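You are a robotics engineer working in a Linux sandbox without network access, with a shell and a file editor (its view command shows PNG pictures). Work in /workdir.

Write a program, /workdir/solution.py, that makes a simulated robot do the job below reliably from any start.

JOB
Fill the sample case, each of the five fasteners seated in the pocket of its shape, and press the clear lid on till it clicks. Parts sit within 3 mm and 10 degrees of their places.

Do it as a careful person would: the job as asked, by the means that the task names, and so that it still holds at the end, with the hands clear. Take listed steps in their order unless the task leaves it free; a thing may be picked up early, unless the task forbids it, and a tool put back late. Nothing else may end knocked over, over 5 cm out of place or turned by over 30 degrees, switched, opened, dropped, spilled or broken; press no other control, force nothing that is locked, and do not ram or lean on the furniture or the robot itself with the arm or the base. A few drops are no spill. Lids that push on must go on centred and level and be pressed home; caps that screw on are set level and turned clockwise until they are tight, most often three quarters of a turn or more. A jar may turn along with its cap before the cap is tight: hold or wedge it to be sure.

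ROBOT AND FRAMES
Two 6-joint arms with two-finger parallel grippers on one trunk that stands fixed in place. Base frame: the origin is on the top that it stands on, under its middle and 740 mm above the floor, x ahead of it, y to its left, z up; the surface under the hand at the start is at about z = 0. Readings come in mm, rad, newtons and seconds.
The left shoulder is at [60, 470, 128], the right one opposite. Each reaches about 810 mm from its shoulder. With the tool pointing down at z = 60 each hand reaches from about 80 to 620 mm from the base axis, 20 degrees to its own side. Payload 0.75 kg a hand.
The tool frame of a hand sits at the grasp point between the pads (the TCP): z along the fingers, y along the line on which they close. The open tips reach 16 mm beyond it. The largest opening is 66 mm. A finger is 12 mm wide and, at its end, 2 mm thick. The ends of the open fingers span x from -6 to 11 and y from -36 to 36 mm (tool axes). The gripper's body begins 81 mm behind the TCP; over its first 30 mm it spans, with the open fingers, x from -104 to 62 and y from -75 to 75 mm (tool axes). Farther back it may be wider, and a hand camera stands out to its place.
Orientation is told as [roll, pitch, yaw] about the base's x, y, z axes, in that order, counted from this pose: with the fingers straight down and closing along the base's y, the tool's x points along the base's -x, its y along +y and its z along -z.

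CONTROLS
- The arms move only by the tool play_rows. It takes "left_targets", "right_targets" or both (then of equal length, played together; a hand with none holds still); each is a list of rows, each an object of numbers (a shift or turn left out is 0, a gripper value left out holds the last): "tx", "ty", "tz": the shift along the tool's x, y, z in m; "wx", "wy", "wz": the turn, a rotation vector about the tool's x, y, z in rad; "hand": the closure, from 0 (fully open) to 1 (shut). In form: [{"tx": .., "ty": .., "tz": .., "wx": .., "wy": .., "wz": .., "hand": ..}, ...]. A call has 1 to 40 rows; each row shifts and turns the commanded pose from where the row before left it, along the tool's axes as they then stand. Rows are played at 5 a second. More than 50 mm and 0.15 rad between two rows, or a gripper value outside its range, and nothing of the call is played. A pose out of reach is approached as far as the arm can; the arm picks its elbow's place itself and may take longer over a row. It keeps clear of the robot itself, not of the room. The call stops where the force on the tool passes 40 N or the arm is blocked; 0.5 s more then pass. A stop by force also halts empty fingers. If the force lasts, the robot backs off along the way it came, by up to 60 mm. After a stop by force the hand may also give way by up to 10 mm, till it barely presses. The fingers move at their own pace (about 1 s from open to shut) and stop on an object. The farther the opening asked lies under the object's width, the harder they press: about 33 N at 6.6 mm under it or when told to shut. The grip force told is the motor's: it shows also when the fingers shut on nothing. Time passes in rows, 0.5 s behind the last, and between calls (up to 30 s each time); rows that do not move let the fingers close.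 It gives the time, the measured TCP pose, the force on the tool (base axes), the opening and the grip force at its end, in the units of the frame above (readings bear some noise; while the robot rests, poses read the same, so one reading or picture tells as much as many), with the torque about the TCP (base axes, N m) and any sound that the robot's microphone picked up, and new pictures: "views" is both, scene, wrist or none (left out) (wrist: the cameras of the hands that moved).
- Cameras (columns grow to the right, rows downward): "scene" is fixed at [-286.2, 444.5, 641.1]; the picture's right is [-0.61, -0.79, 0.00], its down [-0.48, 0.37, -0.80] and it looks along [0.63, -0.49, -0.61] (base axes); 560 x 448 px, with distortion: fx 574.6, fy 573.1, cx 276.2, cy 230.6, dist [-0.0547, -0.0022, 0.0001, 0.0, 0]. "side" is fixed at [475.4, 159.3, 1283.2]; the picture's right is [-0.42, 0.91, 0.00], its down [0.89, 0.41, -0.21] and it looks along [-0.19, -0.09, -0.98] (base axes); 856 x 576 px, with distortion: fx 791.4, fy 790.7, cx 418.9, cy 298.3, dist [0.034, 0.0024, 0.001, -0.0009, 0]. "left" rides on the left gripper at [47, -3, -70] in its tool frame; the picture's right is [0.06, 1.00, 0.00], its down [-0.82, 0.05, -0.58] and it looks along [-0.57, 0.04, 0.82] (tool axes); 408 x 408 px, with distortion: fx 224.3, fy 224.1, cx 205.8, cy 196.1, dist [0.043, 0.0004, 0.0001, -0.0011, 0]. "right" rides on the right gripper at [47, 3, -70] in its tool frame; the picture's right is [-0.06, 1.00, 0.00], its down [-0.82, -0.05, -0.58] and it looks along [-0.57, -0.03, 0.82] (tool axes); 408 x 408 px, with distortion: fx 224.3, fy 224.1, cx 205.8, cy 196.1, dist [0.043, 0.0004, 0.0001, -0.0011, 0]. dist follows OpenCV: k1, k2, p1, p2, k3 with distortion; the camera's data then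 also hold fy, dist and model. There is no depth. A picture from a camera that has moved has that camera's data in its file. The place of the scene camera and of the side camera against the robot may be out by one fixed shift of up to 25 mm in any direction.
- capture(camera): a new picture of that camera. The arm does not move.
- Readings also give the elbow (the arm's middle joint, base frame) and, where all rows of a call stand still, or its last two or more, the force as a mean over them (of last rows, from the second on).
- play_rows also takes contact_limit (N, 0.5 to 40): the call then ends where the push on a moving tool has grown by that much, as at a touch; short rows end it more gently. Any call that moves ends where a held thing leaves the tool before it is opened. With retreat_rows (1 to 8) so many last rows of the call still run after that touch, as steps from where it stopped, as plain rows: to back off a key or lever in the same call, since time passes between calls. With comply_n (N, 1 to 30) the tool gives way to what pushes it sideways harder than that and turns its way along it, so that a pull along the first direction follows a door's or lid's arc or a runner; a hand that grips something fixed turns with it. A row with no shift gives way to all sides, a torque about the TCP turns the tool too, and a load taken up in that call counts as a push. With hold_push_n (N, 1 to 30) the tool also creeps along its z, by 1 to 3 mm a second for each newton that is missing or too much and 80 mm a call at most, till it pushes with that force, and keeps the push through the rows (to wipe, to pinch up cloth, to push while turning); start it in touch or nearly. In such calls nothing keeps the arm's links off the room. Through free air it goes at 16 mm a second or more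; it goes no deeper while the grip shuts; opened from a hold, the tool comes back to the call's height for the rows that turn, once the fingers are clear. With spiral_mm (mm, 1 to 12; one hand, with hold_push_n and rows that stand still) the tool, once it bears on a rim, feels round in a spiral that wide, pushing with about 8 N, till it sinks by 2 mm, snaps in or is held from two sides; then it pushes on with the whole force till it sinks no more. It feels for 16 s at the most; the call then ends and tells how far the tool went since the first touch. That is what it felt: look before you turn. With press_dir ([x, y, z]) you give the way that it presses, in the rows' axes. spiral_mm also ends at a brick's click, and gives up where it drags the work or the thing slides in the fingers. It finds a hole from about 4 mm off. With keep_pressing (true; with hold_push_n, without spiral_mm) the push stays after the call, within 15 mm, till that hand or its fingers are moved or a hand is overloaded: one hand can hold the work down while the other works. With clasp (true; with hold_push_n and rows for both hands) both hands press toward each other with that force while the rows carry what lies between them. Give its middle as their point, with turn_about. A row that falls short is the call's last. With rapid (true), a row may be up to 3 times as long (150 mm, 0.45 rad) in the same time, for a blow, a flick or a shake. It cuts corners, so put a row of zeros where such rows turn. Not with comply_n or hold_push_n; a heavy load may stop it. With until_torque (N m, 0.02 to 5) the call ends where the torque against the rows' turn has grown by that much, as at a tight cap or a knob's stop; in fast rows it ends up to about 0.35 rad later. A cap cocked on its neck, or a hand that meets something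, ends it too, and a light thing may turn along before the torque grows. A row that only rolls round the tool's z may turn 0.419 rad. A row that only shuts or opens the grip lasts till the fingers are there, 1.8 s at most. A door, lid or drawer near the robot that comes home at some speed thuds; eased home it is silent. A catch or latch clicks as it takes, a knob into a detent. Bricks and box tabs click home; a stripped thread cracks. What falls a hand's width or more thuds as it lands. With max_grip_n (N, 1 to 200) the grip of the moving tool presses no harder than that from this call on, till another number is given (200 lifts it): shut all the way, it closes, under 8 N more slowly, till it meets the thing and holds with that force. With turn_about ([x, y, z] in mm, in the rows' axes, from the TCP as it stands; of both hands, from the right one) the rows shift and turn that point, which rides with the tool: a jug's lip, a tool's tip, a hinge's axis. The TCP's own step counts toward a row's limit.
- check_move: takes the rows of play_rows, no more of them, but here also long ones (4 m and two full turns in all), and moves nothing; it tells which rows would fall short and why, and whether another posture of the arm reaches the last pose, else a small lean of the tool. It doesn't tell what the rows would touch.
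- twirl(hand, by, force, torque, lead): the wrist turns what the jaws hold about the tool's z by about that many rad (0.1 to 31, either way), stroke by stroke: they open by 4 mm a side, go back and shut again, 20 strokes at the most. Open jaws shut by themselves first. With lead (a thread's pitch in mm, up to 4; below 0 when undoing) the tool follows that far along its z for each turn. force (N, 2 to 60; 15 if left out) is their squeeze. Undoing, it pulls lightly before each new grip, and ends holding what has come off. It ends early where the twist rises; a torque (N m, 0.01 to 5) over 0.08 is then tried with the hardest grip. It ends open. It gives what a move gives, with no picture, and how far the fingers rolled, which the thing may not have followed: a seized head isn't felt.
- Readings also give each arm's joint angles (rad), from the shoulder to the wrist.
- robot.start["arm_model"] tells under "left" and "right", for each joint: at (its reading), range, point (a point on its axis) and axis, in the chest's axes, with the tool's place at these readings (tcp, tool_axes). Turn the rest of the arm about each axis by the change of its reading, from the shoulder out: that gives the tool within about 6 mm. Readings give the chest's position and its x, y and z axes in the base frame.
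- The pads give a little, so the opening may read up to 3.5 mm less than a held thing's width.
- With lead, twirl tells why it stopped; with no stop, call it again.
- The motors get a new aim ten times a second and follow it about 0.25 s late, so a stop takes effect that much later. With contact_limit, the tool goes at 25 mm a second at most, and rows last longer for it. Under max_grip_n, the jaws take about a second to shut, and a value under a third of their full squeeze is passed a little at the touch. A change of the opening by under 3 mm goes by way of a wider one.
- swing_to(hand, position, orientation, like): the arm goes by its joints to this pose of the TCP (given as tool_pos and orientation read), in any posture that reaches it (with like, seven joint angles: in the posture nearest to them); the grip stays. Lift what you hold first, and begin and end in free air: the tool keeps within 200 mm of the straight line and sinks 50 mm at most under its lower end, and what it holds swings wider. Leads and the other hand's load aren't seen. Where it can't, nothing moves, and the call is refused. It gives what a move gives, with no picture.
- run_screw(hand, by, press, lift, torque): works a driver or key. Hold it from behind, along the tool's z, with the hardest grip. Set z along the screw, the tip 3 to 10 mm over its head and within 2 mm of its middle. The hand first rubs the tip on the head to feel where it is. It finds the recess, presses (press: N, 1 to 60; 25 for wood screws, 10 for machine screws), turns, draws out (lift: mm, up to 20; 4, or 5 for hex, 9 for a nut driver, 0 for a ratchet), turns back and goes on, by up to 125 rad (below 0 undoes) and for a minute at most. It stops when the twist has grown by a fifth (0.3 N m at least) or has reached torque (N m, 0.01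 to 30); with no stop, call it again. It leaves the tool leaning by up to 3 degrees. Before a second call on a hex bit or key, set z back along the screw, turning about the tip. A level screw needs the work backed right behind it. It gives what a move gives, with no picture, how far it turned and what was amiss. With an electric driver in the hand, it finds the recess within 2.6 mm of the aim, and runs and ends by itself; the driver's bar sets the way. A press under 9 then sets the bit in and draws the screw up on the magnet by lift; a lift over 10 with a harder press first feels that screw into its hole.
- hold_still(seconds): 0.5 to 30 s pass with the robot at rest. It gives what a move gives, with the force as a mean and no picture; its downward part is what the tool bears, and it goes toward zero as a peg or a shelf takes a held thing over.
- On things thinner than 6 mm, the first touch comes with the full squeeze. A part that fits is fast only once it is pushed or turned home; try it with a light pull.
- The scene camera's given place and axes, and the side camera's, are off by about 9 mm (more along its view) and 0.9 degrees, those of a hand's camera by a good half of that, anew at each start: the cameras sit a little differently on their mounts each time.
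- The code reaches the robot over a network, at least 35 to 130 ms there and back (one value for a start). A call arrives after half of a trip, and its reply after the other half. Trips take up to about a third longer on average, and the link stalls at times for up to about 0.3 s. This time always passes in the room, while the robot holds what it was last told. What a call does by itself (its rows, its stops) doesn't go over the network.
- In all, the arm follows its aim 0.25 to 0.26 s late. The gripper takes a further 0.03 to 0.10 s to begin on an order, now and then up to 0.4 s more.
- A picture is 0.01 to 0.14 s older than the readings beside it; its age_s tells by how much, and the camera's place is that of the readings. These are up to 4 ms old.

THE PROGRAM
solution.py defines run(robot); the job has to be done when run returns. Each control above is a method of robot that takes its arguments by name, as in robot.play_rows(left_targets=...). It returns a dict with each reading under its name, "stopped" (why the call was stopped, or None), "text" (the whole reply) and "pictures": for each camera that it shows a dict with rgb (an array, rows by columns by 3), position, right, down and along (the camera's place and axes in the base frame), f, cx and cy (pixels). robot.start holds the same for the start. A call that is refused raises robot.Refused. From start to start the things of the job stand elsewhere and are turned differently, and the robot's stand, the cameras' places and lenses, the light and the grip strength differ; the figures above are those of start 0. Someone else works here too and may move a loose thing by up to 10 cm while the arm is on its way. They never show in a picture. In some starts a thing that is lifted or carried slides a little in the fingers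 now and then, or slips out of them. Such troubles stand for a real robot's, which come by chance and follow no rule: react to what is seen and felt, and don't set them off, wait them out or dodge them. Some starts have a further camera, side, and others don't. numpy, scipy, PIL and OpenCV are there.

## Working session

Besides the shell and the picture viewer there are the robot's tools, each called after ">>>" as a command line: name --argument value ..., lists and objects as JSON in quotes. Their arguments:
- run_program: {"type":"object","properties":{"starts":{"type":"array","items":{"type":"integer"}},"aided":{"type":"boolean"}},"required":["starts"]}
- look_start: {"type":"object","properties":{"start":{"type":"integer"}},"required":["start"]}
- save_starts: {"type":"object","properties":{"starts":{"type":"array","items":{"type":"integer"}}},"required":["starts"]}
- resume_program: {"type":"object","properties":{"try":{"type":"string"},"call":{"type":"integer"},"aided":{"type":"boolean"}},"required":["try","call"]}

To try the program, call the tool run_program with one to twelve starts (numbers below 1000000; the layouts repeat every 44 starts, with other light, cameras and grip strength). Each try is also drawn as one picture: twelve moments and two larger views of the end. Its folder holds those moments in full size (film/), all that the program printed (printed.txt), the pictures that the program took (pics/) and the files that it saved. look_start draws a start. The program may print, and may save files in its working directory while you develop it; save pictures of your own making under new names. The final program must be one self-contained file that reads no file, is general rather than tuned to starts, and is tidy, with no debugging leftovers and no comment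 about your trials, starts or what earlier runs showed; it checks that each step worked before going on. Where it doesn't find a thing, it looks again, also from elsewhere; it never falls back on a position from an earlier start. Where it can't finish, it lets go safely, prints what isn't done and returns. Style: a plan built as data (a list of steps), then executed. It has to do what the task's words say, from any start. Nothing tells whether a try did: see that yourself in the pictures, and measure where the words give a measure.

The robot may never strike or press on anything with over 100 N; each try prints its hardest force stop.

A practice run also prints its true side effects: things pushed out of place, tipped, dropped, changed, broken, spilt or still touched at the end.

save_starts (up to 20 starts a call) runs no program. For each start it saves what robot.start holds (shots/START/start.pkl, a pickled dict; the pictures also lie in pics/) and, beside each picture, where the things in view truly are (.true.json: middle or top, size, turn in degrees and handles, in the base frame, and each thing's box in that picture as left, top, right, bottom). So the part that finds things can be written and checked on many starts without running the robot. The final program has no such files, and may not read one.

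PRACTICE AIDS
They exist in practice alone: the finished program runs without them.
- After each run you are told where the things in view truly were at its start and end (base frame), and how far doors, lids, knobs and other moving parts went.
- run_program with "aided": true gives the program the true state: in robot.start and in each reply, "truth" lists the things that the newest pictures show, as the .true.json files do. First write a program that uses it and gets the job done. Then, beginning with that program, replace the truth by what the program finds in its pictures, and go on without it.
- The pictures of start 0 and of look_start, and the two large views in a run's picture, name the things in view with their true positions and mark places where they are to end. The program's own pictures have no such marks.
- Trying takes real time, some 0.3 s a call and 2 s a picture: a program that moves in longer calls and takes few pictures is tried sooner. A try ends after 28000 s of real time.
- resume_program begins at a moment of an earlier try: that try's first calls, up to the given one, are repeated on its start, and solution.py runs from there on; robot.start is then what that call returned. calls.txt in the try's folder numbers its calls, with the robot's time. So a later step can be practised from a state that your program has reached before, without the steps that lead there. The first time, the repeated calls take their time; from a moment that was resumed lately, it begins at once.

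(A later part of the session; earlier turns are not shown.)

View /workdir/runs/057_start366/film.png

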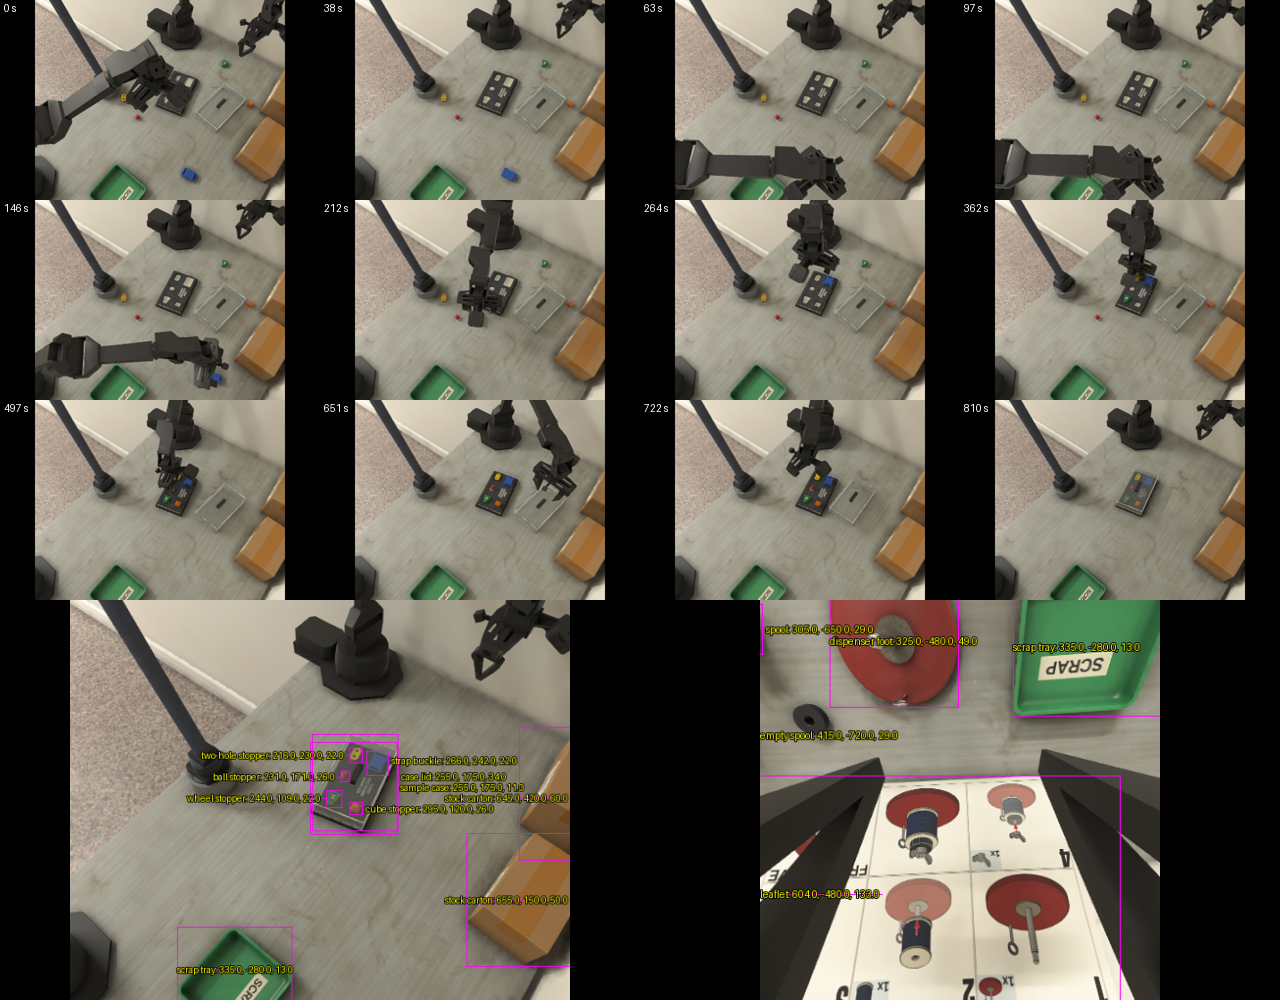

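>>> run_program --starts '[362,369,377,384,353,383,354,361,363,395,388,391]'

```text
start 362: the program ran to its end; ended at 452 s after 412 calls; force stops 0; side effects: none; picture: runs/058_start362/film.png
truly, at the start (base frame, mm): sample case middle [241.0, 163.0, 11.0], turned -39.0 degrees; two-hole stopper middle [362.0, -18.0, 7.0], turned 94.0 degrees; ball stopper middle [298.0, -64.0, 11.0], turned 118.0 degrees; wheel stopper middle [331.0, 351.0, 7.0], turned -66.0 degrees; strap buckle middle [242.0, -9.0, 7.0], turned 64.0 degrees; cube stopper middle [393.0, 229.0, 11.0], turned -115.0 degrees; case lid middle [485.0, 51.0, 25.0], turned -83.0 degrees; scrap tray middle [335.0, -280.0, 13.0], turned -90.0 degrees; stock carton middle [655.0, 150.0, 50.0], turned -93.0 degrees; stock carton middle [645.0, 420.0, 60.0], turned -88.0 degrees
truly, at the end (base frame, mm): sample case middle [240.0, 164.0, 11.0], turned -39.0 degrees; two-hole stopper middle [176.0, 182.0, 22.0], turned -39.0 degrees; ball stopper middle [223.0, 144.0, 26.0], turned -114.0 degrees; wheel stopper middle [272.0, 105.0, 22.0], turned -39.0 degrees; strap buckle middle [208.0, 223.0, 22.0], turned -39.0 degrees; cube stopper middle [304.0, 145.0, 26.0], turned 50.0 degrees; case lid middle [240.0, 164.0, 34.0], turned 141.0 degrees; dispenser foot middle [325.0, -480.0, 49.0], turned -90.0 degrees; scrap tray middle [335.0, -280.0, 13.0], turned -90.0 degrees; leaflet middle [604.0, -480.0, 133.0], turned -90.0 degrees; spool middle [305.0, -650.0, 29.0], turned -90.0 degrees; stock carton middle [645.0, 420.0, 60.0], turned -88.0 degrees; empty spool middle [415.0, -720.0, 29.0], turned -90.0 degrees; stock carton middle [655.0, 150.0, 50.0],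 turned -93.0 degrees
The case is filled and its lid has clicked home.

start 369: the program ran to its end; ended at 550 s after 466 calls; force stops 0; side effects: none; picture: runs/058_start369/film.png
truly, at the start (base frame, mm): sample case middle [199.0, 199.0, 11.0], turned 11.0 degrees; two-hole stopper middle [371.0, -131.0, 7.0], turned -152.0 degrees; ball stopper middle [422.0, 191.0, 11.0], turned 173.0 degrees; wheel stopper middle [275.0, 351.0, 7.0], turned 10.0 degrees; strap buckle middle [207.0, 37.0, 7.0], turned -106.0 degrees; cube stopper middle [420.0, 328.0, 11.0], turned -147.0 degrees; case lid middle [440.0, 52.0, 25.0], turned 112.0 degrees; dispenser foot middle [325.0, -480.0, 49.0], turned -90.0 degrees; leaflet middle [604.0, -480.0, 133.0], turned -90.0 degrees; spool middle [305.0, -650.0, 29.0], turned -90.0 degrees; scrap tray middle [335.0, -280.0, 13.0], turned -90.0 degrees; empty spool middle [415.0, -720.0, 29.0], turned -90.0 degrees; stock carton middle [645.0, 420.0, 60.0], turned -88.0 degrees; stock carton middle [655.0, 150.0, 50.0], turned -93.0 degrees
truly, at the end (base frame, mm): sample case middle [199.0, 198.0, 11.0], turned 11.0 degrees; two-hole stopper middle [143.0, 161.0, 22.0], turned -169.0 degrees; ball stopper middle [205.0, 172.0, 26.0], turned -126.0 degrees; wheel stopper middle [264.0, 185.0, 22.0], turned 11.0 degrees; strap buckle middle [133.0, 212.0, 22.0], turned -169.0 degrees; cube stopper middle [255.0, 236.0, 26.0], turned 12.0 degrees; case lid middle [199.0, 198.0, 34.0], turned 11.0 degrees; dispenser foot middle [325.0, -480.0, 49.0], turned -90.0 degrees; scrap tray middle [335.0, -280.0, 13.0], turned -90.0 degrees; leaflet middle [604.0, -480.0, 133.0], turned -90.0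 degrees; spool middle [305.0, -650.0, 29.0], turned -90.0 degrees; stock carton middle [645.0, 420.0, 60.0], turned -88.0 degrees; empty spool middle [415.0, -720.0, 29.0], turned -90.0 degrees; stock carton middle [655.0, 150.0, 50.0], turned -93.0 degrees
seat the wheel: the wheel isn't where it was
The case is filled and its lid has clicked home.

start 377: the program ran to its end; ended at 465 s after 407 calls; force stops 0; side effects: none; picture: runs/058_start377/film.png
truly, at the start (base frame, mm): sample case middle [57.0, 156.0, 11.0], turned -174.0 degrees; two-hole stopper middle [113.0, 22.0, 7.0], turned 54.0 degrees; ball stopper middle [265.0, 158.0, 11.0], turned 162.0 degrees; wheel stopper middle [197.0, 322.0, 7.0], turned 86.0 degrees; strap buckle middle [327.0, -36.0, 7.0], turned -150.0 degrees; cube stopper middle [262.0, 315.0, 11.0], turned 38.0 degrees; case lid middle [388.0, 176.0, 25.0], turned 76.0 degrees; leaflet middle [504.0, -430.0, 133.0], turned -90.0 degrees; dispenser foot middle [225.0, -430.0, 49.0], turned -90.0 degrees; empty spool middle [315.0, -670.0, 29.0], turned -90.0 degrees; spool middle [205.0, -600.0, 29.0], turned -90.0 degrees; scrap tray middle [235.0, -230.0, 13.0], turned -90.0 degrees; stock carton middle [545.0, 470.0, 60.0], turned -88.0 degrees
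truly, at the end (base frame, mm): sample case middle [57.0, 157.0, 11.0], turned -174.0 degrees; two-hole stopper middle [116.0, 190.0, 22.0], turned -174.0 degrees; ball stopper middle [54.0, 184.0, 26.0], turned -24.0 degrees; wheel stopper middle [-7.0, 177.0, 22.0], turned -174.0 degrees; strap buckle middle [121.0, 138.0, 22.0], turned -174.0 degrees; cube stopper middle [-2.0, 124.0, 26.0], turned 7.0 degrees; case lid middle [57.0, 157.0, 34.0], turned -174.0 degrees; leaflet middle [504.0, -430.0, 133.0], turned -90.0 degrees; stock carton middle [545.0, 470.0, 60.0], turned -88.0 degrees; dispenser foot middle [225.0, -430.0, 49.0], turned -90.0 degrees; spool middle [205.0, -600.0, 29.0], turned -90.0 degrees; scrap tray middle [235.0, -230.0, 13.0], turned -90.0 degrees; empty spool middle [315.0, -670.0, 29.0], turned -90.0 degrees; stock carton middle [555.0, 200.0, 50.0], turned -93.0 degrees
The case is filled and its lid has clicked home.

start 384: the program ran to its end; ended at 472 s after 399 calls; force stops 0; side effects: none; picture: runs/058_start384/film.png
truly, at the start (base frame, mm): sample case middle [257.0, 125.0, 11.0], turned -35.0 degrees; two-hole stopper middle [263.0, -73.0, 7.0], turned 68.0 degrees; ball stopper middle [379.0, -134.0, 11.0], turned 127.0 degrees; wheel stopper middle [317.0, 295.0, 7.0], turned 136.0 degrees; strap buckle middle [489.0, -44.0, 7.0], turned 112.0 degrees; cube stopper middle [189.0, 293.0, 11.0], turned -126.0 degrees; case lid middle [472.0, 177.0, 25.0], turned -87.0 degrees; scrap tray middle [335.0, -280.0, 13.0], turned -90.0 degrees; stock carton middle [655.0, 150.0, 50.0], turned -93.0 degrees; dispenser foot middle [325.0, -480.0, 49.0], turned -90.0 degrees
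truly, at the end (base frame, mm): sample case middle [258.0, 124.0, 11.0], turned -35.0 degrees; two-hole stopper middle [192.0, 139.0, 22.0], turned -35.0 degrees; ball stopper middle [241.0, 102.0, 26.0], turned 60.0 degrees; wheel stopper middle [294.0, 68.0, 22.0], turned -35.0 degrees; strap buckle middle [221.0, 181.0, 22.0], turned -35.0 degrees; cube stopper middle [323.0, 111.0, 26.0], turned 144.0 degrees; case lid middle [258.0, 124.0, 34.0], turned 145.0 degrees; dispenser foot middle [325.0, -480.0, 49.0], turned -90.0 degrees; scrap tray middle [335.0, -280.0, 13.0], turned -90.0 degrees; leaflet middle [604.0, -480.0, 133.0], turned -90.0 degrees; spool middle [305.0, -650.0, 29.0], turned -90.0 degrees; stock carton middle [645.0, 420.0, 60.0], turned -88.0 degrees; empty spool middle [415.0, -720.0, 29.0], turned -90.0 degrees; stock carton middle [655.0, 150.0, 50.0], turned -93.0 degrees
The case is filled and its lid has clicked home.

start 353: the program ran to its end; ended at 505 s after 436 calls; force stops 0; side effects: none; picture: runs/058_start353/film.png
truly, at the start (base frame, mm): sample case middle [227.0, 136.0, 11.0], turned 171.0 degrees; two-hole stopper middle [435.0, -127.0, 7.0], turned -81.0 degrees; ball stopper middle [300.0, 351.0, 11.0], turned 64.0 degrees; wheel stopper middle [206.0, 22.0, 7.0], turned -113.0 degrees; strap buckle middle [260.0, -123.0, 7.0], turned 138.0 degrees; cube stopper middle [106.0, 340.0, 11.0], turned -57.0 degrees; case lid middle [497.0, 90.0, 25.0], turned 87.0 degrees; scrap tray middle [335.0, -280.0, 13.0], turned -90.0 degrees; stock carton middle [655.0, 150.0, 50.0], turned -93.0 degrees
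truly, at the end (base frame, mm): sample case middle [226.0, 142.0, 11.0], turned 173.0 degrees; two-hole stopper middle [291.0, 160.0, 22.0], turned 172.0 degrees; ball stopper middle [229.0, 169.0, 26.0], turned -135.0 degrees; wheel stopper middle [168.0, 176.0, 22.0], turned 173.0 degrees; strap buckle middle [284.0, 108.0, 22.0], turned 173.0 degrees; cube stopper middle [161.0, 125.0, 26.0], turned -7.0 degrees; case lid middle [226.0, 142.0, 34.0], turned 173.0 degrees; dispenser foot middle [325.0, -480.0, 49.0], turned -90.0 degrees; scrap tray middle [335.0, -280.0, 13.0], turned -90.0 degrees; leaflet middle [604.0, -480.0, 133.0], turned -90.0 degrees; spool middle [305.0, -650.0, 29.0], turned -90.0 degrees; stock carton middle [645.0, 420.0, 60.0], turned -88.0 degrees; empty spool middle [415.0, -720.0, 29.0], turned -90.0 degrees; stock carton middle [655.0, 150.0, 50.0], turned -93.0 degrees
seat the wheel: the wheel isn't where it was
seat the wheel: the wheel isn't where it was
The case is filled and its lid has clicked home.

start 383: the program ran to its end; ended at 465 s after 403 calls; force stops 0; side effects: none; picture: runs/058_start383/film.png
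truly, at the start (base frame, mm): sample case middle [267.0, 379.0, 11.0], turned 45.0 degrees; two-hole stopper middle [183.0, -1.0, 7.0], turned 88.0 degrees; ball stopper middle [107.0, 333.0, 11.0], turned 0.0 degrees; wheel stopper middle [179.0, 58.0, 7.0], turned -114.0 degrees; strap buckle middle [257.0, -63.0, 7.0], turned 80.0 degrees; cube stopper middle [484.0, 212.0, 11.0], turned 80.0 degrees; case lid middle [394.0, 120.0, 25.0], turned 92.0 degrees; leaflet middle [554.0, -430.0, 133.0], turned -90.0 degrees; dispenser foot middle [275.0, -430.0, 49.0], turned -90.0 degrees; spool middle [255.0, -600.0, 29.0], turned -90.0 degrees; empty spool middle [365.0, -670.0, 29.0], turned -90.0 degrees; stock carton middle [595.0, 470.0, 60.0], turned -88.0 degrees; scrap tray middle [285.0, -230.0, 13.0], turned -90.0 degrees; stock carton middle [605.0, 200.0, 50.0], turned -93.0 degrees
truly, at the end (base frame, mm): sample case middle [266.0, 379.0, 11.0], turned 46.0 degrees; two-hole stopper middle [242.0, 317.0, 22.0], turned 47.0 degrees; ball stopper middle [284.0, 362.0, 26.0], turned 159.0 degrees; wheel stopper middle [328.0, 405.0, 22.0], turned 46.0 degrees; strap buckle middle [204.0, 353.0, 22.0], turned 46.0 degrees; cube stopper middle [291.0, 441.0, 26.0], turned -134.0 degrees; case lid middle [266.0, 379.0, 34.0], turned 46.0 degrees; leaflet middle [554.0, -430.0, 133.0], turned -90.0 degrees; dispenser foot middle [275.0, -430.0, 49.0], turned -90.0 degrees; stock carton middle [595.0, 470.0, 60.0], turned -88.0 degrees; spool middle [255.0, -600.0, 29.0], turned -90.0 degrees; scrap tray middle [285.0, -230.0, 13.0], turned -90.0 degrees; empty spool middle [365.0, -670.0, 29.0], turned -90.0 degrees; stock carton middle [605.0, 200.0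, 50.0], turned -93.0 degrees
The case is filled and its lid has clicked home.

start 354: the program ran to its end; ended at 480 s after 417 calls; force stops 0; side effects: none; picture: runs/058_start354/film.png
truly, at the start (base frame, mm): sample case middle [365.0, 426.0, 11.0], turned -35.0 degrees; two-hole stopper middle [328.0, 185.0, 7.0], turned -67.0 degrees; ball stopper middle [342.0, 68.0, 11.0], turned 161.0 degrees; wheel stopper middle [193.0, 257.0, 7.0], turned -77.0 degrees; strap buckle middle [407.0, 172.0, 7.0], turned 71.0 degrees; cube stopper middle [227.0, 196.0, 11.0], turned -36.0 degrees; case lid middle [195.0, 33.0, 25.0], turned -107.0 degrees; dispenser foot middle [325.0, -480.0, 49.0], turned -90.0 degrees; leaflet middle [604.0, -480.0, 133.0], turned -90.0 degrees; spool middle [305.0, -650.0, 29.0], turned -90.0 degrees; scrap tray middle [335.0, -280.0, 13.0], turned -90.0 degrees; empty spool middle [415.0, -720.0, 29.0], turned -90.0 degrees; stock carton middle [645.0, 420.0, 60.0], turned -88.0 degrees
truly, at the end (base frame, mm): sample case middle [363.0, 427.0, 11.0], turned -35.0 degrees; two-hole stopper middle [297.0, 441.0, 22.0], turned -36.0 degrees; ball stopper middle [347.0, 406.0, 26.0], turned -36.0 degrees; wheel stopper middle [398.0, 370.0, 22.0], turned -35.0 degrees; strap buckle middle [327.0, 484.0, 22.0], turned -35.0 degrees; cube stopper middle [428.0, 413.0, 26.0], turned 145.0 degrees; case lid middle [363.0, 427.0, 34.0], turned 145.0 degrees; dispenser foot middle [325.0, -480.0, 49.0], turned -90.0 degrees; scrap tray middle [335.0, -280.0, 13.0], turned -90.0 degrees; leaflet middle [604.0, -480.0, 133.0], turned -90.0 degrees; spool middle [305.0, -650.0, 29.0], turned -90.0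 degrees; stock carton middle [645.0, 420.0, 60.0], turned -88.0 degrees; empty spool middle [415.0, -720.0, 29.0], turned -90.0 degrees; stock carton middle [655.0, 150.0, 50.0], turned -93.0 degrees
The case is filled and its lid has clicked home.

start 361: the program ran to its end; ended at 524 s after 423 calls; force stops 0; side effects: none; picture: runs/058_start361/film.png
truly, at the start (base frame, mm): sample case middle [108.0, 277.0, 11.0], turned -97.0 degrees; two-hole stopper middle [102.0, 36.0, 7.0], turned 91.0 degrees; ball stopper middle [240.0, 40.0, 11.0], turned 154.0 degrees; wheel stopper middle [315.0, 365.0, 7.0], turned 10.0 degrees; strap buckle middle [335.0, 202.0, 7.0], turned 100.0 degrees; cube stopper middle [248.0, 155.0, 11.0], turned 23.0 degrees; case lid middle [413.0, 40.0, 25.0], turned 110.0 degrees; leaflet middle [554.0, -430.0, 133.0], turned -90.0 degrees; dispenser foot middle [275.0, -430.0, 49.0], turned -90.0 degrees; spool middle [255.0, -600.0, 29.0], turned -90.0 degrees; empty spool middle [365.0, -670.0, 29.0], turned -90.0 degrees; scrap tray middle [285.0, -230.0, 13.0], turned -90.0 degrees; stock carton middle [595.0, 470.0, 60.0], turned -88.0 degrees
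truly, at the end (base frame, mm): sample case middle [113.0, 246.0, 11.0], turned -95.0 degrees; two-hole stopper middle [93.0, 310.0, 22.0], turned 84.0 degrees; ball stopper middle [88.0, 248.0, 26.0], turned 161.0 degrees; wheel stopper middle [82.0, 187.0, 22.0], turned -95.0 degrees; strap buckle middle [145.0, 305.0, 22.0], turned 84.0 degrees; cube stopper middle [133.0, 182.0, 26.0], turned 174.0 degrees; case lid middle [113.0, 246.0, 34.0], turned -95.0 degrees; leaflet middle [554.0, -430.0, 133.0], turned -90.0 degrees; dispenser foot middle [275.0, -430.0, 49.0], turned -90.0 degrees; stock carton middle [595.0, 470.0, 60.0], turned -88.0 degrees; spool middle [255.0, -600.0, 29.0], turned -90.0 degrees; scrap tray middle [285.0, -230.0, 13.0], turned -90.0 degrees; empty spool middle [365.0, -670.0, 29.0], turned -90.0 degrees; stock carton middle [605.0, 200.0, 50.0], turned -93.0 degrees
seat the cube: the cube isn't where it was
The case is filled and its lid has clicked home.

start 363: the program ran to its end; ended at 692 s after 592 calls; force stops 0; side effects: none; picture: runs/058_start363/film.png
truly, at the start (base frame, mm): sample case middle [117.0, 287.0, 11.0], turned -32.0 degrees; two-hole stopper middle [250.0, 69.0, 7.0], turned 174.0 degrees; ball stopper middle [263.0, 283.0, 11.0], turned 136.0 degrees; wheel stopper middle [439.0, 307.0, 7.0], turned -25.0 degrees; strap buckle middle [372.0, -144.0, 7.0], turned -102.0 degrees; cube stopper middle [242.0, 143.0, 11.0], turned 170.0 degrees; case lid middle [368.0, 127.0, 25.0], turned -94.0 degrees; dispenser foot middle [325.0, -480.0, 49.0], turned -90.0 degrees; leaflet middle [604.0, -480.0, 133.0], turned -90.0 degrees; spool middle [305.0, -650.0, 29.0],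 turned -90.0 degrees; scrap tray middle [335.0, -280.0, 13.0], turned -90.0 degrees; empty spool middle [415.0, -720.0, 29.0], turned -90.0 degrees; stock carton middle [645.0, 420.0, 60.0], turned -88.0 degrees
truly, at the end (base frame, mm): sample case middle [118.0, 253.0, 11.0], turned -32.0 degrees; two-hole stopper middle [52.0, 264.0, 22.0], turned -31.0 degrees; ball stopper middle [104.0, 232.0, 26.0], turned 88.0 degrees; wheel stopper middle [156.0, 198.0, 22.0], turned -32.0 degrees; strap buckle middle [79.0, 308.0, 22.0], turned 147.0 degrees; cube stopper middle [183.0, 242.0, 26.0], turned -32.0 degrees; case lid middle [118.0, 253.0, 34.0], turned 148.0 degrees; dispenser foot middle [325.0, -480.0, 49.0], turned -90.0 degrees; scrap tray middle [335.0, -280.0, 13.0], turned -90.0 degrees; leaflet middle [604.0, -480.0, 133.0], turned -90.0 degrees; spool middle [305.0, -650.0, 29.0], turned -90.0 degrees; stock carton middle [645.0, 420.0, 60.0], turned -88.0 degrees; empty spool middle [415.0, -720.0, 29.0], turned -90.0 degrees; stock carton middle [655.0, 150.0, 50.0], turned -93.0 degrees
seat the buckle: the buckle has shifted in the hand
seat the two-hole: the two-hole isn't where it was
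The case is filled and its lid has clicked home.

start 395: the program ran to its end; ended at 508 s after 420 calls; force stops 0; side effects: none; picture: runs/058_start395/film.png
truly, at the start (base frame, mm): sample case middle [131.0, -72.0, 11.0], turned 88.0 degrees; two-hole stopper middle [275.0, 237.0, 7.0], turned 178.0 degrees; ball stopper middle [289.0, 24.0, 11.0], turned -146.0 degrees; wheel stopper middle [423.0, 302.0, 7.0], turned -30.0 degrees; strap buckle middle [353.0, 204.0, 7.0], turned -168.0 degrees; cube stopper middle [375.0, 334.0, 11.0], turned 11.0 degrees; case lid middle [413.0, 34.0, 25.0], turned -84.0 degrees; scrap tray middle [335.0, -280.0, 13.0], turned -90.0 degrees; dispenser foot middle [325.0, -480.0, 49.0], turned -90.0 degrees; stock carton middle [655.0, 150.0, 50.0], turned -93.0 degrees
truly, at the end (base frame, mm): sample case middle [131.0, -73.0, 11.0], turned 88.0 degrees; two-hole stopper middle [155.0, -136.0, 22.0], turned -92.0 degrees; ball stopper middle [158.0, -73.0, 26.0], turned -129.0 degrees; wheel stopper middle [159.0, -12.0, 22.0], turned 88.0 degrees; strap buckle middle [103.0, -134.0, 22.0], turned -92.0 degrees; cube stopper middle [108.0, -10.0, 26.0], turned -2.0 degrees; case lid middle [131.0, -73.0, 34.0], turned -92.0 degrees; dispenser foot middle [325.0, -480.0, 49.0], turned -90.0 degrees; scrap tray middle [335.0, -280.0, 13.0], turned -90.0 degrees; leaflet middle [604.0, -480.0, 133.0], turned -90.0 degrees; spool middle [305.0, -650.0, 29.0], turned -90.0 degrees; stock carton middle [645.0, 420.0, 60.0], turned -88.0 degrees; empty spool middle [415.0, -720.0, 29.0], turned -90.0 degrees; stock carton middle [655.0, 150.0, 50.0], turned -93.0 degrees
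seat the two-hole: the two-hole isn't where it was
The case is filled and its lid has clicked home.

start 388: the program ran to its end; ended at 511 s after 431 calls; force stops 0; side effects: none; picture: runs/058_start388/film.png
truly, at the start (base frame, mm): sample case middle [240.0, 78.0, 11.0], turned -101.0 degrees; two-hole stopper middle [282.0, -73.0, 7.0], turned -11.0 degrees; ball stopper middle [231.0, -138.0, 11.0], turned 107.0 degrees; wheel stopper middle [263.0, 270.0, 7.0], turned -39.0 degrees; strap buckle middle [392.0, 60.0, 7.0], turned -66.0 degrees; cube stopper middle [469.0, 51.0, 11.0], turned -97.0 degrees; case lid middle [451.0, 214.0, 25.0], turned -86.0 degrees; scrap tray middle [335.0, -280.0, 13.0], turned -90.0 degrees; stock carton middle [655.0, 150.0, 50.0], turned -93.0 degrees; stock carton middle [645.0, 420.0, 60.0], turned -88.0 degrees; dispenser foot middle [325.0, -480.0, 49.0], turned -90.0 degrees
truly, at the end (base frame, mm): sample case middle [239.0, 79.0, 11.0], turned -100.0 degrees; two-hole stopper middle [225.0, 145.0, 22.0], turned 79.0 degrees; ball stopper middle [215.0, 82.0, 26.0], turned 0.0 degrees; wheel stopper middle [202.0, 23.0, 22.0], turned -100.0 degrees; strap buckle middle [276.0, 135.0, 22.0], turned -101.0 degrees; cube stopper middle [254.0, 14.0, 26.0], turned -101.0 degrees; case lid middle [239.0, 79.0, 34.0], turned 80.0 degrees; dispenser foot middle [325.0, -480.0, 49.0], turned -90.0 degrees; scrap tray middle [335.0, -280.0, 13.0], turned -90.0 degrees; leaflet middle [604.0, -480.0, 133.0], turned -90.0 degrees; spool middle [305.0, -650.0, 29.0], turned -90.0 degrees; stock carton middle [645.0, 420.0, 60.0], turned -88.0 degrees; empty spool middle [415.0,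 -720.0, 29.0], turned -90.0 degrees; stock carton middle [655.0, 150.0, 50.0], turned -93.0 degrees
The case is filled and its lid has clicked home.

start 391: the program ran to its end; ended at 465 s after 421 calls; force stops 0; side effects: none; picture: runs/058_start391/film.png
truly, at the start (base frame, mm): sample case middle [280.0, 261.0, 11.0], turned -94.0 degrees; two-hole stopper middle [197.0, 31.0, 7.0], turned 29.0 degrees; ball stopper middle [414.0, 125.0, 11.0], turned -75.0 degrees; wheel stopper middle [162.0, 285.0, 7.0], turned 36.0 degrees; strap buckle middle [266.0, 56.0, 7.0], turned -7.0 degrees; cube stopper middle [143.0, 172.0, 11.0], turned 136.0 degrees; case lid middle [450.0, 270.0, 25.0], turned 74.0 degrees; spool middle [305.0, -550.0, 29.0], turned -90.0 degrees; dispenser foot middle [325.0, -380.0, 49.0], turned -90.0 degrees; empty spool middle [415.0, -620.0, 29.0], turned -90.0 degrees; leaflet middle [604.0, -380.0, 133.0], turned -90.0 degrees; scrap tray middle [335.0, -180.0, 13.0], turned -90.0 degrees; stock carton middle [645.0, 520.0, 60.0], turned -88.0 degrees
truly, at the end (base frame, mm): sample case middle [277.0, 262.0, 11.0], turned -93.0 degrees; two-hole stopper middle [255.0, 325.0, 22.0], turned -93.0 degrees; ball stopper middle [250.0, 264.0, 26.0], turned -169.0 degrees; wheel stopper middle [248.0, 202.0, 22.0], turned -93.0 degrees; strap buckle middle [307.0, 322.0, 22.0], turned 87.0 degrees; cube stopper middle [299.0, 199.0, 26.0], turned 177.0 degrees; case lid middle [277.0, 262.0, 34.0], turned -93.0 degrees; dispenser foot middle [325.0, -380.0, 49.0], turned -90.0 degrees; spool middle [305.0, -550.0, 29.0], turned -90.0 degrees; leaflet middle [604.0, -380.0, 133.0], turned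 -90.0 degrees; empty spool middle [415.0, -620.0, 29.0], turned -90.0 degrees; scrap tray middle [335.0, -180.0, 13.0], turned -90.0 degrees; stock carton middle [645.0, 520.0, 60.0], turned -88.0 degrees; stock carton middle [655.0, 250.0, 50.0], turned -93.0 degrees
The case is filled and its lid has clicked home.
```

```bash
cd /workdir && cmp solution.py runs/058_start391/solution.py && echo "file = tested file" && cat > /tmp/meas6.py <<'EOF'
import numpy as np
D={
362:[(240,164,11,-39),(176,182,22,-39),(223,144,26,-114),(272,105,22,-39),(208,223,22,-39),(304,145,26,50),(240,164,34,141)],
369:[(199,198,11,11),(143,161,22,-169),(205,172,26,-126),(264,185,22,11),(133,212,22,-169),(255,236,26,12),(199,198,34,11)],
377:[(57,157,11,-174),(116,190,22,-174),(54,184,26,-24),(-7,177,22,-174),(121,138,22,-174),(-2,124,26,7),(57,157,34,-174)],
384:[(258,124,11,-35),(192,139,22,-35),(241,102,26,60),(294,68,22,-35),(221,181,22,-35),(323,111,26,144),(258,124,34,145)],
353:[(226,142,11,173),(291,160,22,172),(229,169,26,-135),(168,176,22,173),(284,108,22,173),(161,125,26,-7),(226,142,34,173)],
383:[(266,379,11,46),(242,317,22,47),(284,362,26,159),(328,405,22,46),(204,353,22,46),(291,441,26,-134),(266,379,34,46)],
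354:[(363,427,11,-35),(297,441,22,-36),(347,406,26,-36),(398,370,22,-35),(327,484,22,-35),(428,413,26,145),(363,427,34,145)],
361:[(113,246,11,-95),(93,310,22,84),(88,248,26,161),(82,187,22,-95),(145,305,22,84),(133,182,26,174),(113,246,34,-95)],
363:[(118,253,11,-32),(52,264,22,-31),(104,232,26,88),(156,198,22,-32),(79,308,22,147),(183,242,26,-32),(118,253,34,148)],
395:[(131,-73,11,88),(155,-136,22,-92),(158,-73,26,-129),(159,-12,22,88),(103,-134,22,-92),(108,-10,26,-2),(131,-73,34,-92)],
388:[(239,79,11,-100),(225,145,22,79),(215,82,26,0),(202,23,22,-100),(276,135,22,-101),(254,14,26,-101),(239,79,34,80)],
391:[(277,262,11,-93),(255,325,22,-93),(250,264,26,-169),(248,202,22,-93),(307,322,22,87),(299,199,26,177),(277,262,34,-93)]}
P=[(-62,-26,180),(0,-26,0),(62,-26,360),(-62,26,180),(62,26,90),(0,0,180)]
for s,r in D.items():
    c=r[0]; a=np.radians(c[3]); R=np.array([[np.cos(a),np.sin(a)],[-np.sin(a),np.cos(a)]])
    o=[]
    for t,p in zip(r[1:],P):
        d=R@(np.array(t[:2])-c[:2])-p[:2]; y=((t[3]-c[3]+p[2]/2)%p[2]-p[2]/2) if p[2] else 0
        o.append(f"{np.hypot(*d):.1f}mm/{y:+.0f}d")
    print(s,*o)
EOF
python3 /tmp/meas6.py; for k in "isn't where" "left the tool" "not seated" "shifted in" "out of reach"; do echo "$k: $(grep -l "$k" runs/05[78]_*/printed.txt | sed 's/.*start//;s/\/.*//' | tr '\n' ' ')"; done
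```

```text
file = tested file
362 1.0mm/+0d 0.7mm/+0d 0.3mm/+0d 0.3mm/+0d 0.6mm/-1d 0.0mm/+0d
369 0.4mm/+0d 1.1mm/+0d 1.1mm/+0d 0.4mm/+0d 0.7mm/+1d 0.0mm/+0d
377 0.7mm/+0d 1.2mm/+0d 0.7mm/+0d 0.5mm/+0d 0.7mm/+1d 0.0mm/+0d
384 0.8mm/+0d 2.2mm/+0d 0.9mm/+0d 1.1mm/+0d 1.4mm/-1d 0.0mm/+0d
353 0.4mm/-1d 1.2mm/+0d 0.7mm/+0d 0.7mm/+0d 1.3mm/+0d 0.0mm/+0d
383 0.8mm/+1d 1.3mm/+0d 0.6mm/+0d 0.6mm/+0d 0.9mm/+0d 0.0mm/+0d
354 0.4mm/-1d 1.1mm/+0d 0.9mm/+0d 0.2mm/+0d 0.7mm/+0d 0.0mm/+0d
361 0.5mm/-1d 0.9mm/+0d 0.6mm/+0d 0.9mm/-1d 0.5mm/-1d 0.0mm/+0d
363 0.4mm/+1d 1.1mm/+0d 0.8mm/+0d 0.2mm/-1d 1.4mm/+0d 0.0mm/+0d
395 0.2mm/+0d 1.4mm/+0d 0.2mm/+0d 0.2mm/+0d 0.8mm/+0d 0.0mm/+0d
388 0.9mm/-1d 2.2mm/+0d 0.8mm/+0d 0.8mm/-1d 0.6mm/-1d 0.0mm/+0d
391 0.8mm/+0d 1.2mm/+0d 0.6mm/+0d 1.0mm/+0d 0.8mm/+0d 0.0mm/+0d
isn't where: 358 366 353 361 363 369 395 
left the tool: 366 380 
not seated: 366 380 
shifted in: 363 
out of reach: 352 
```

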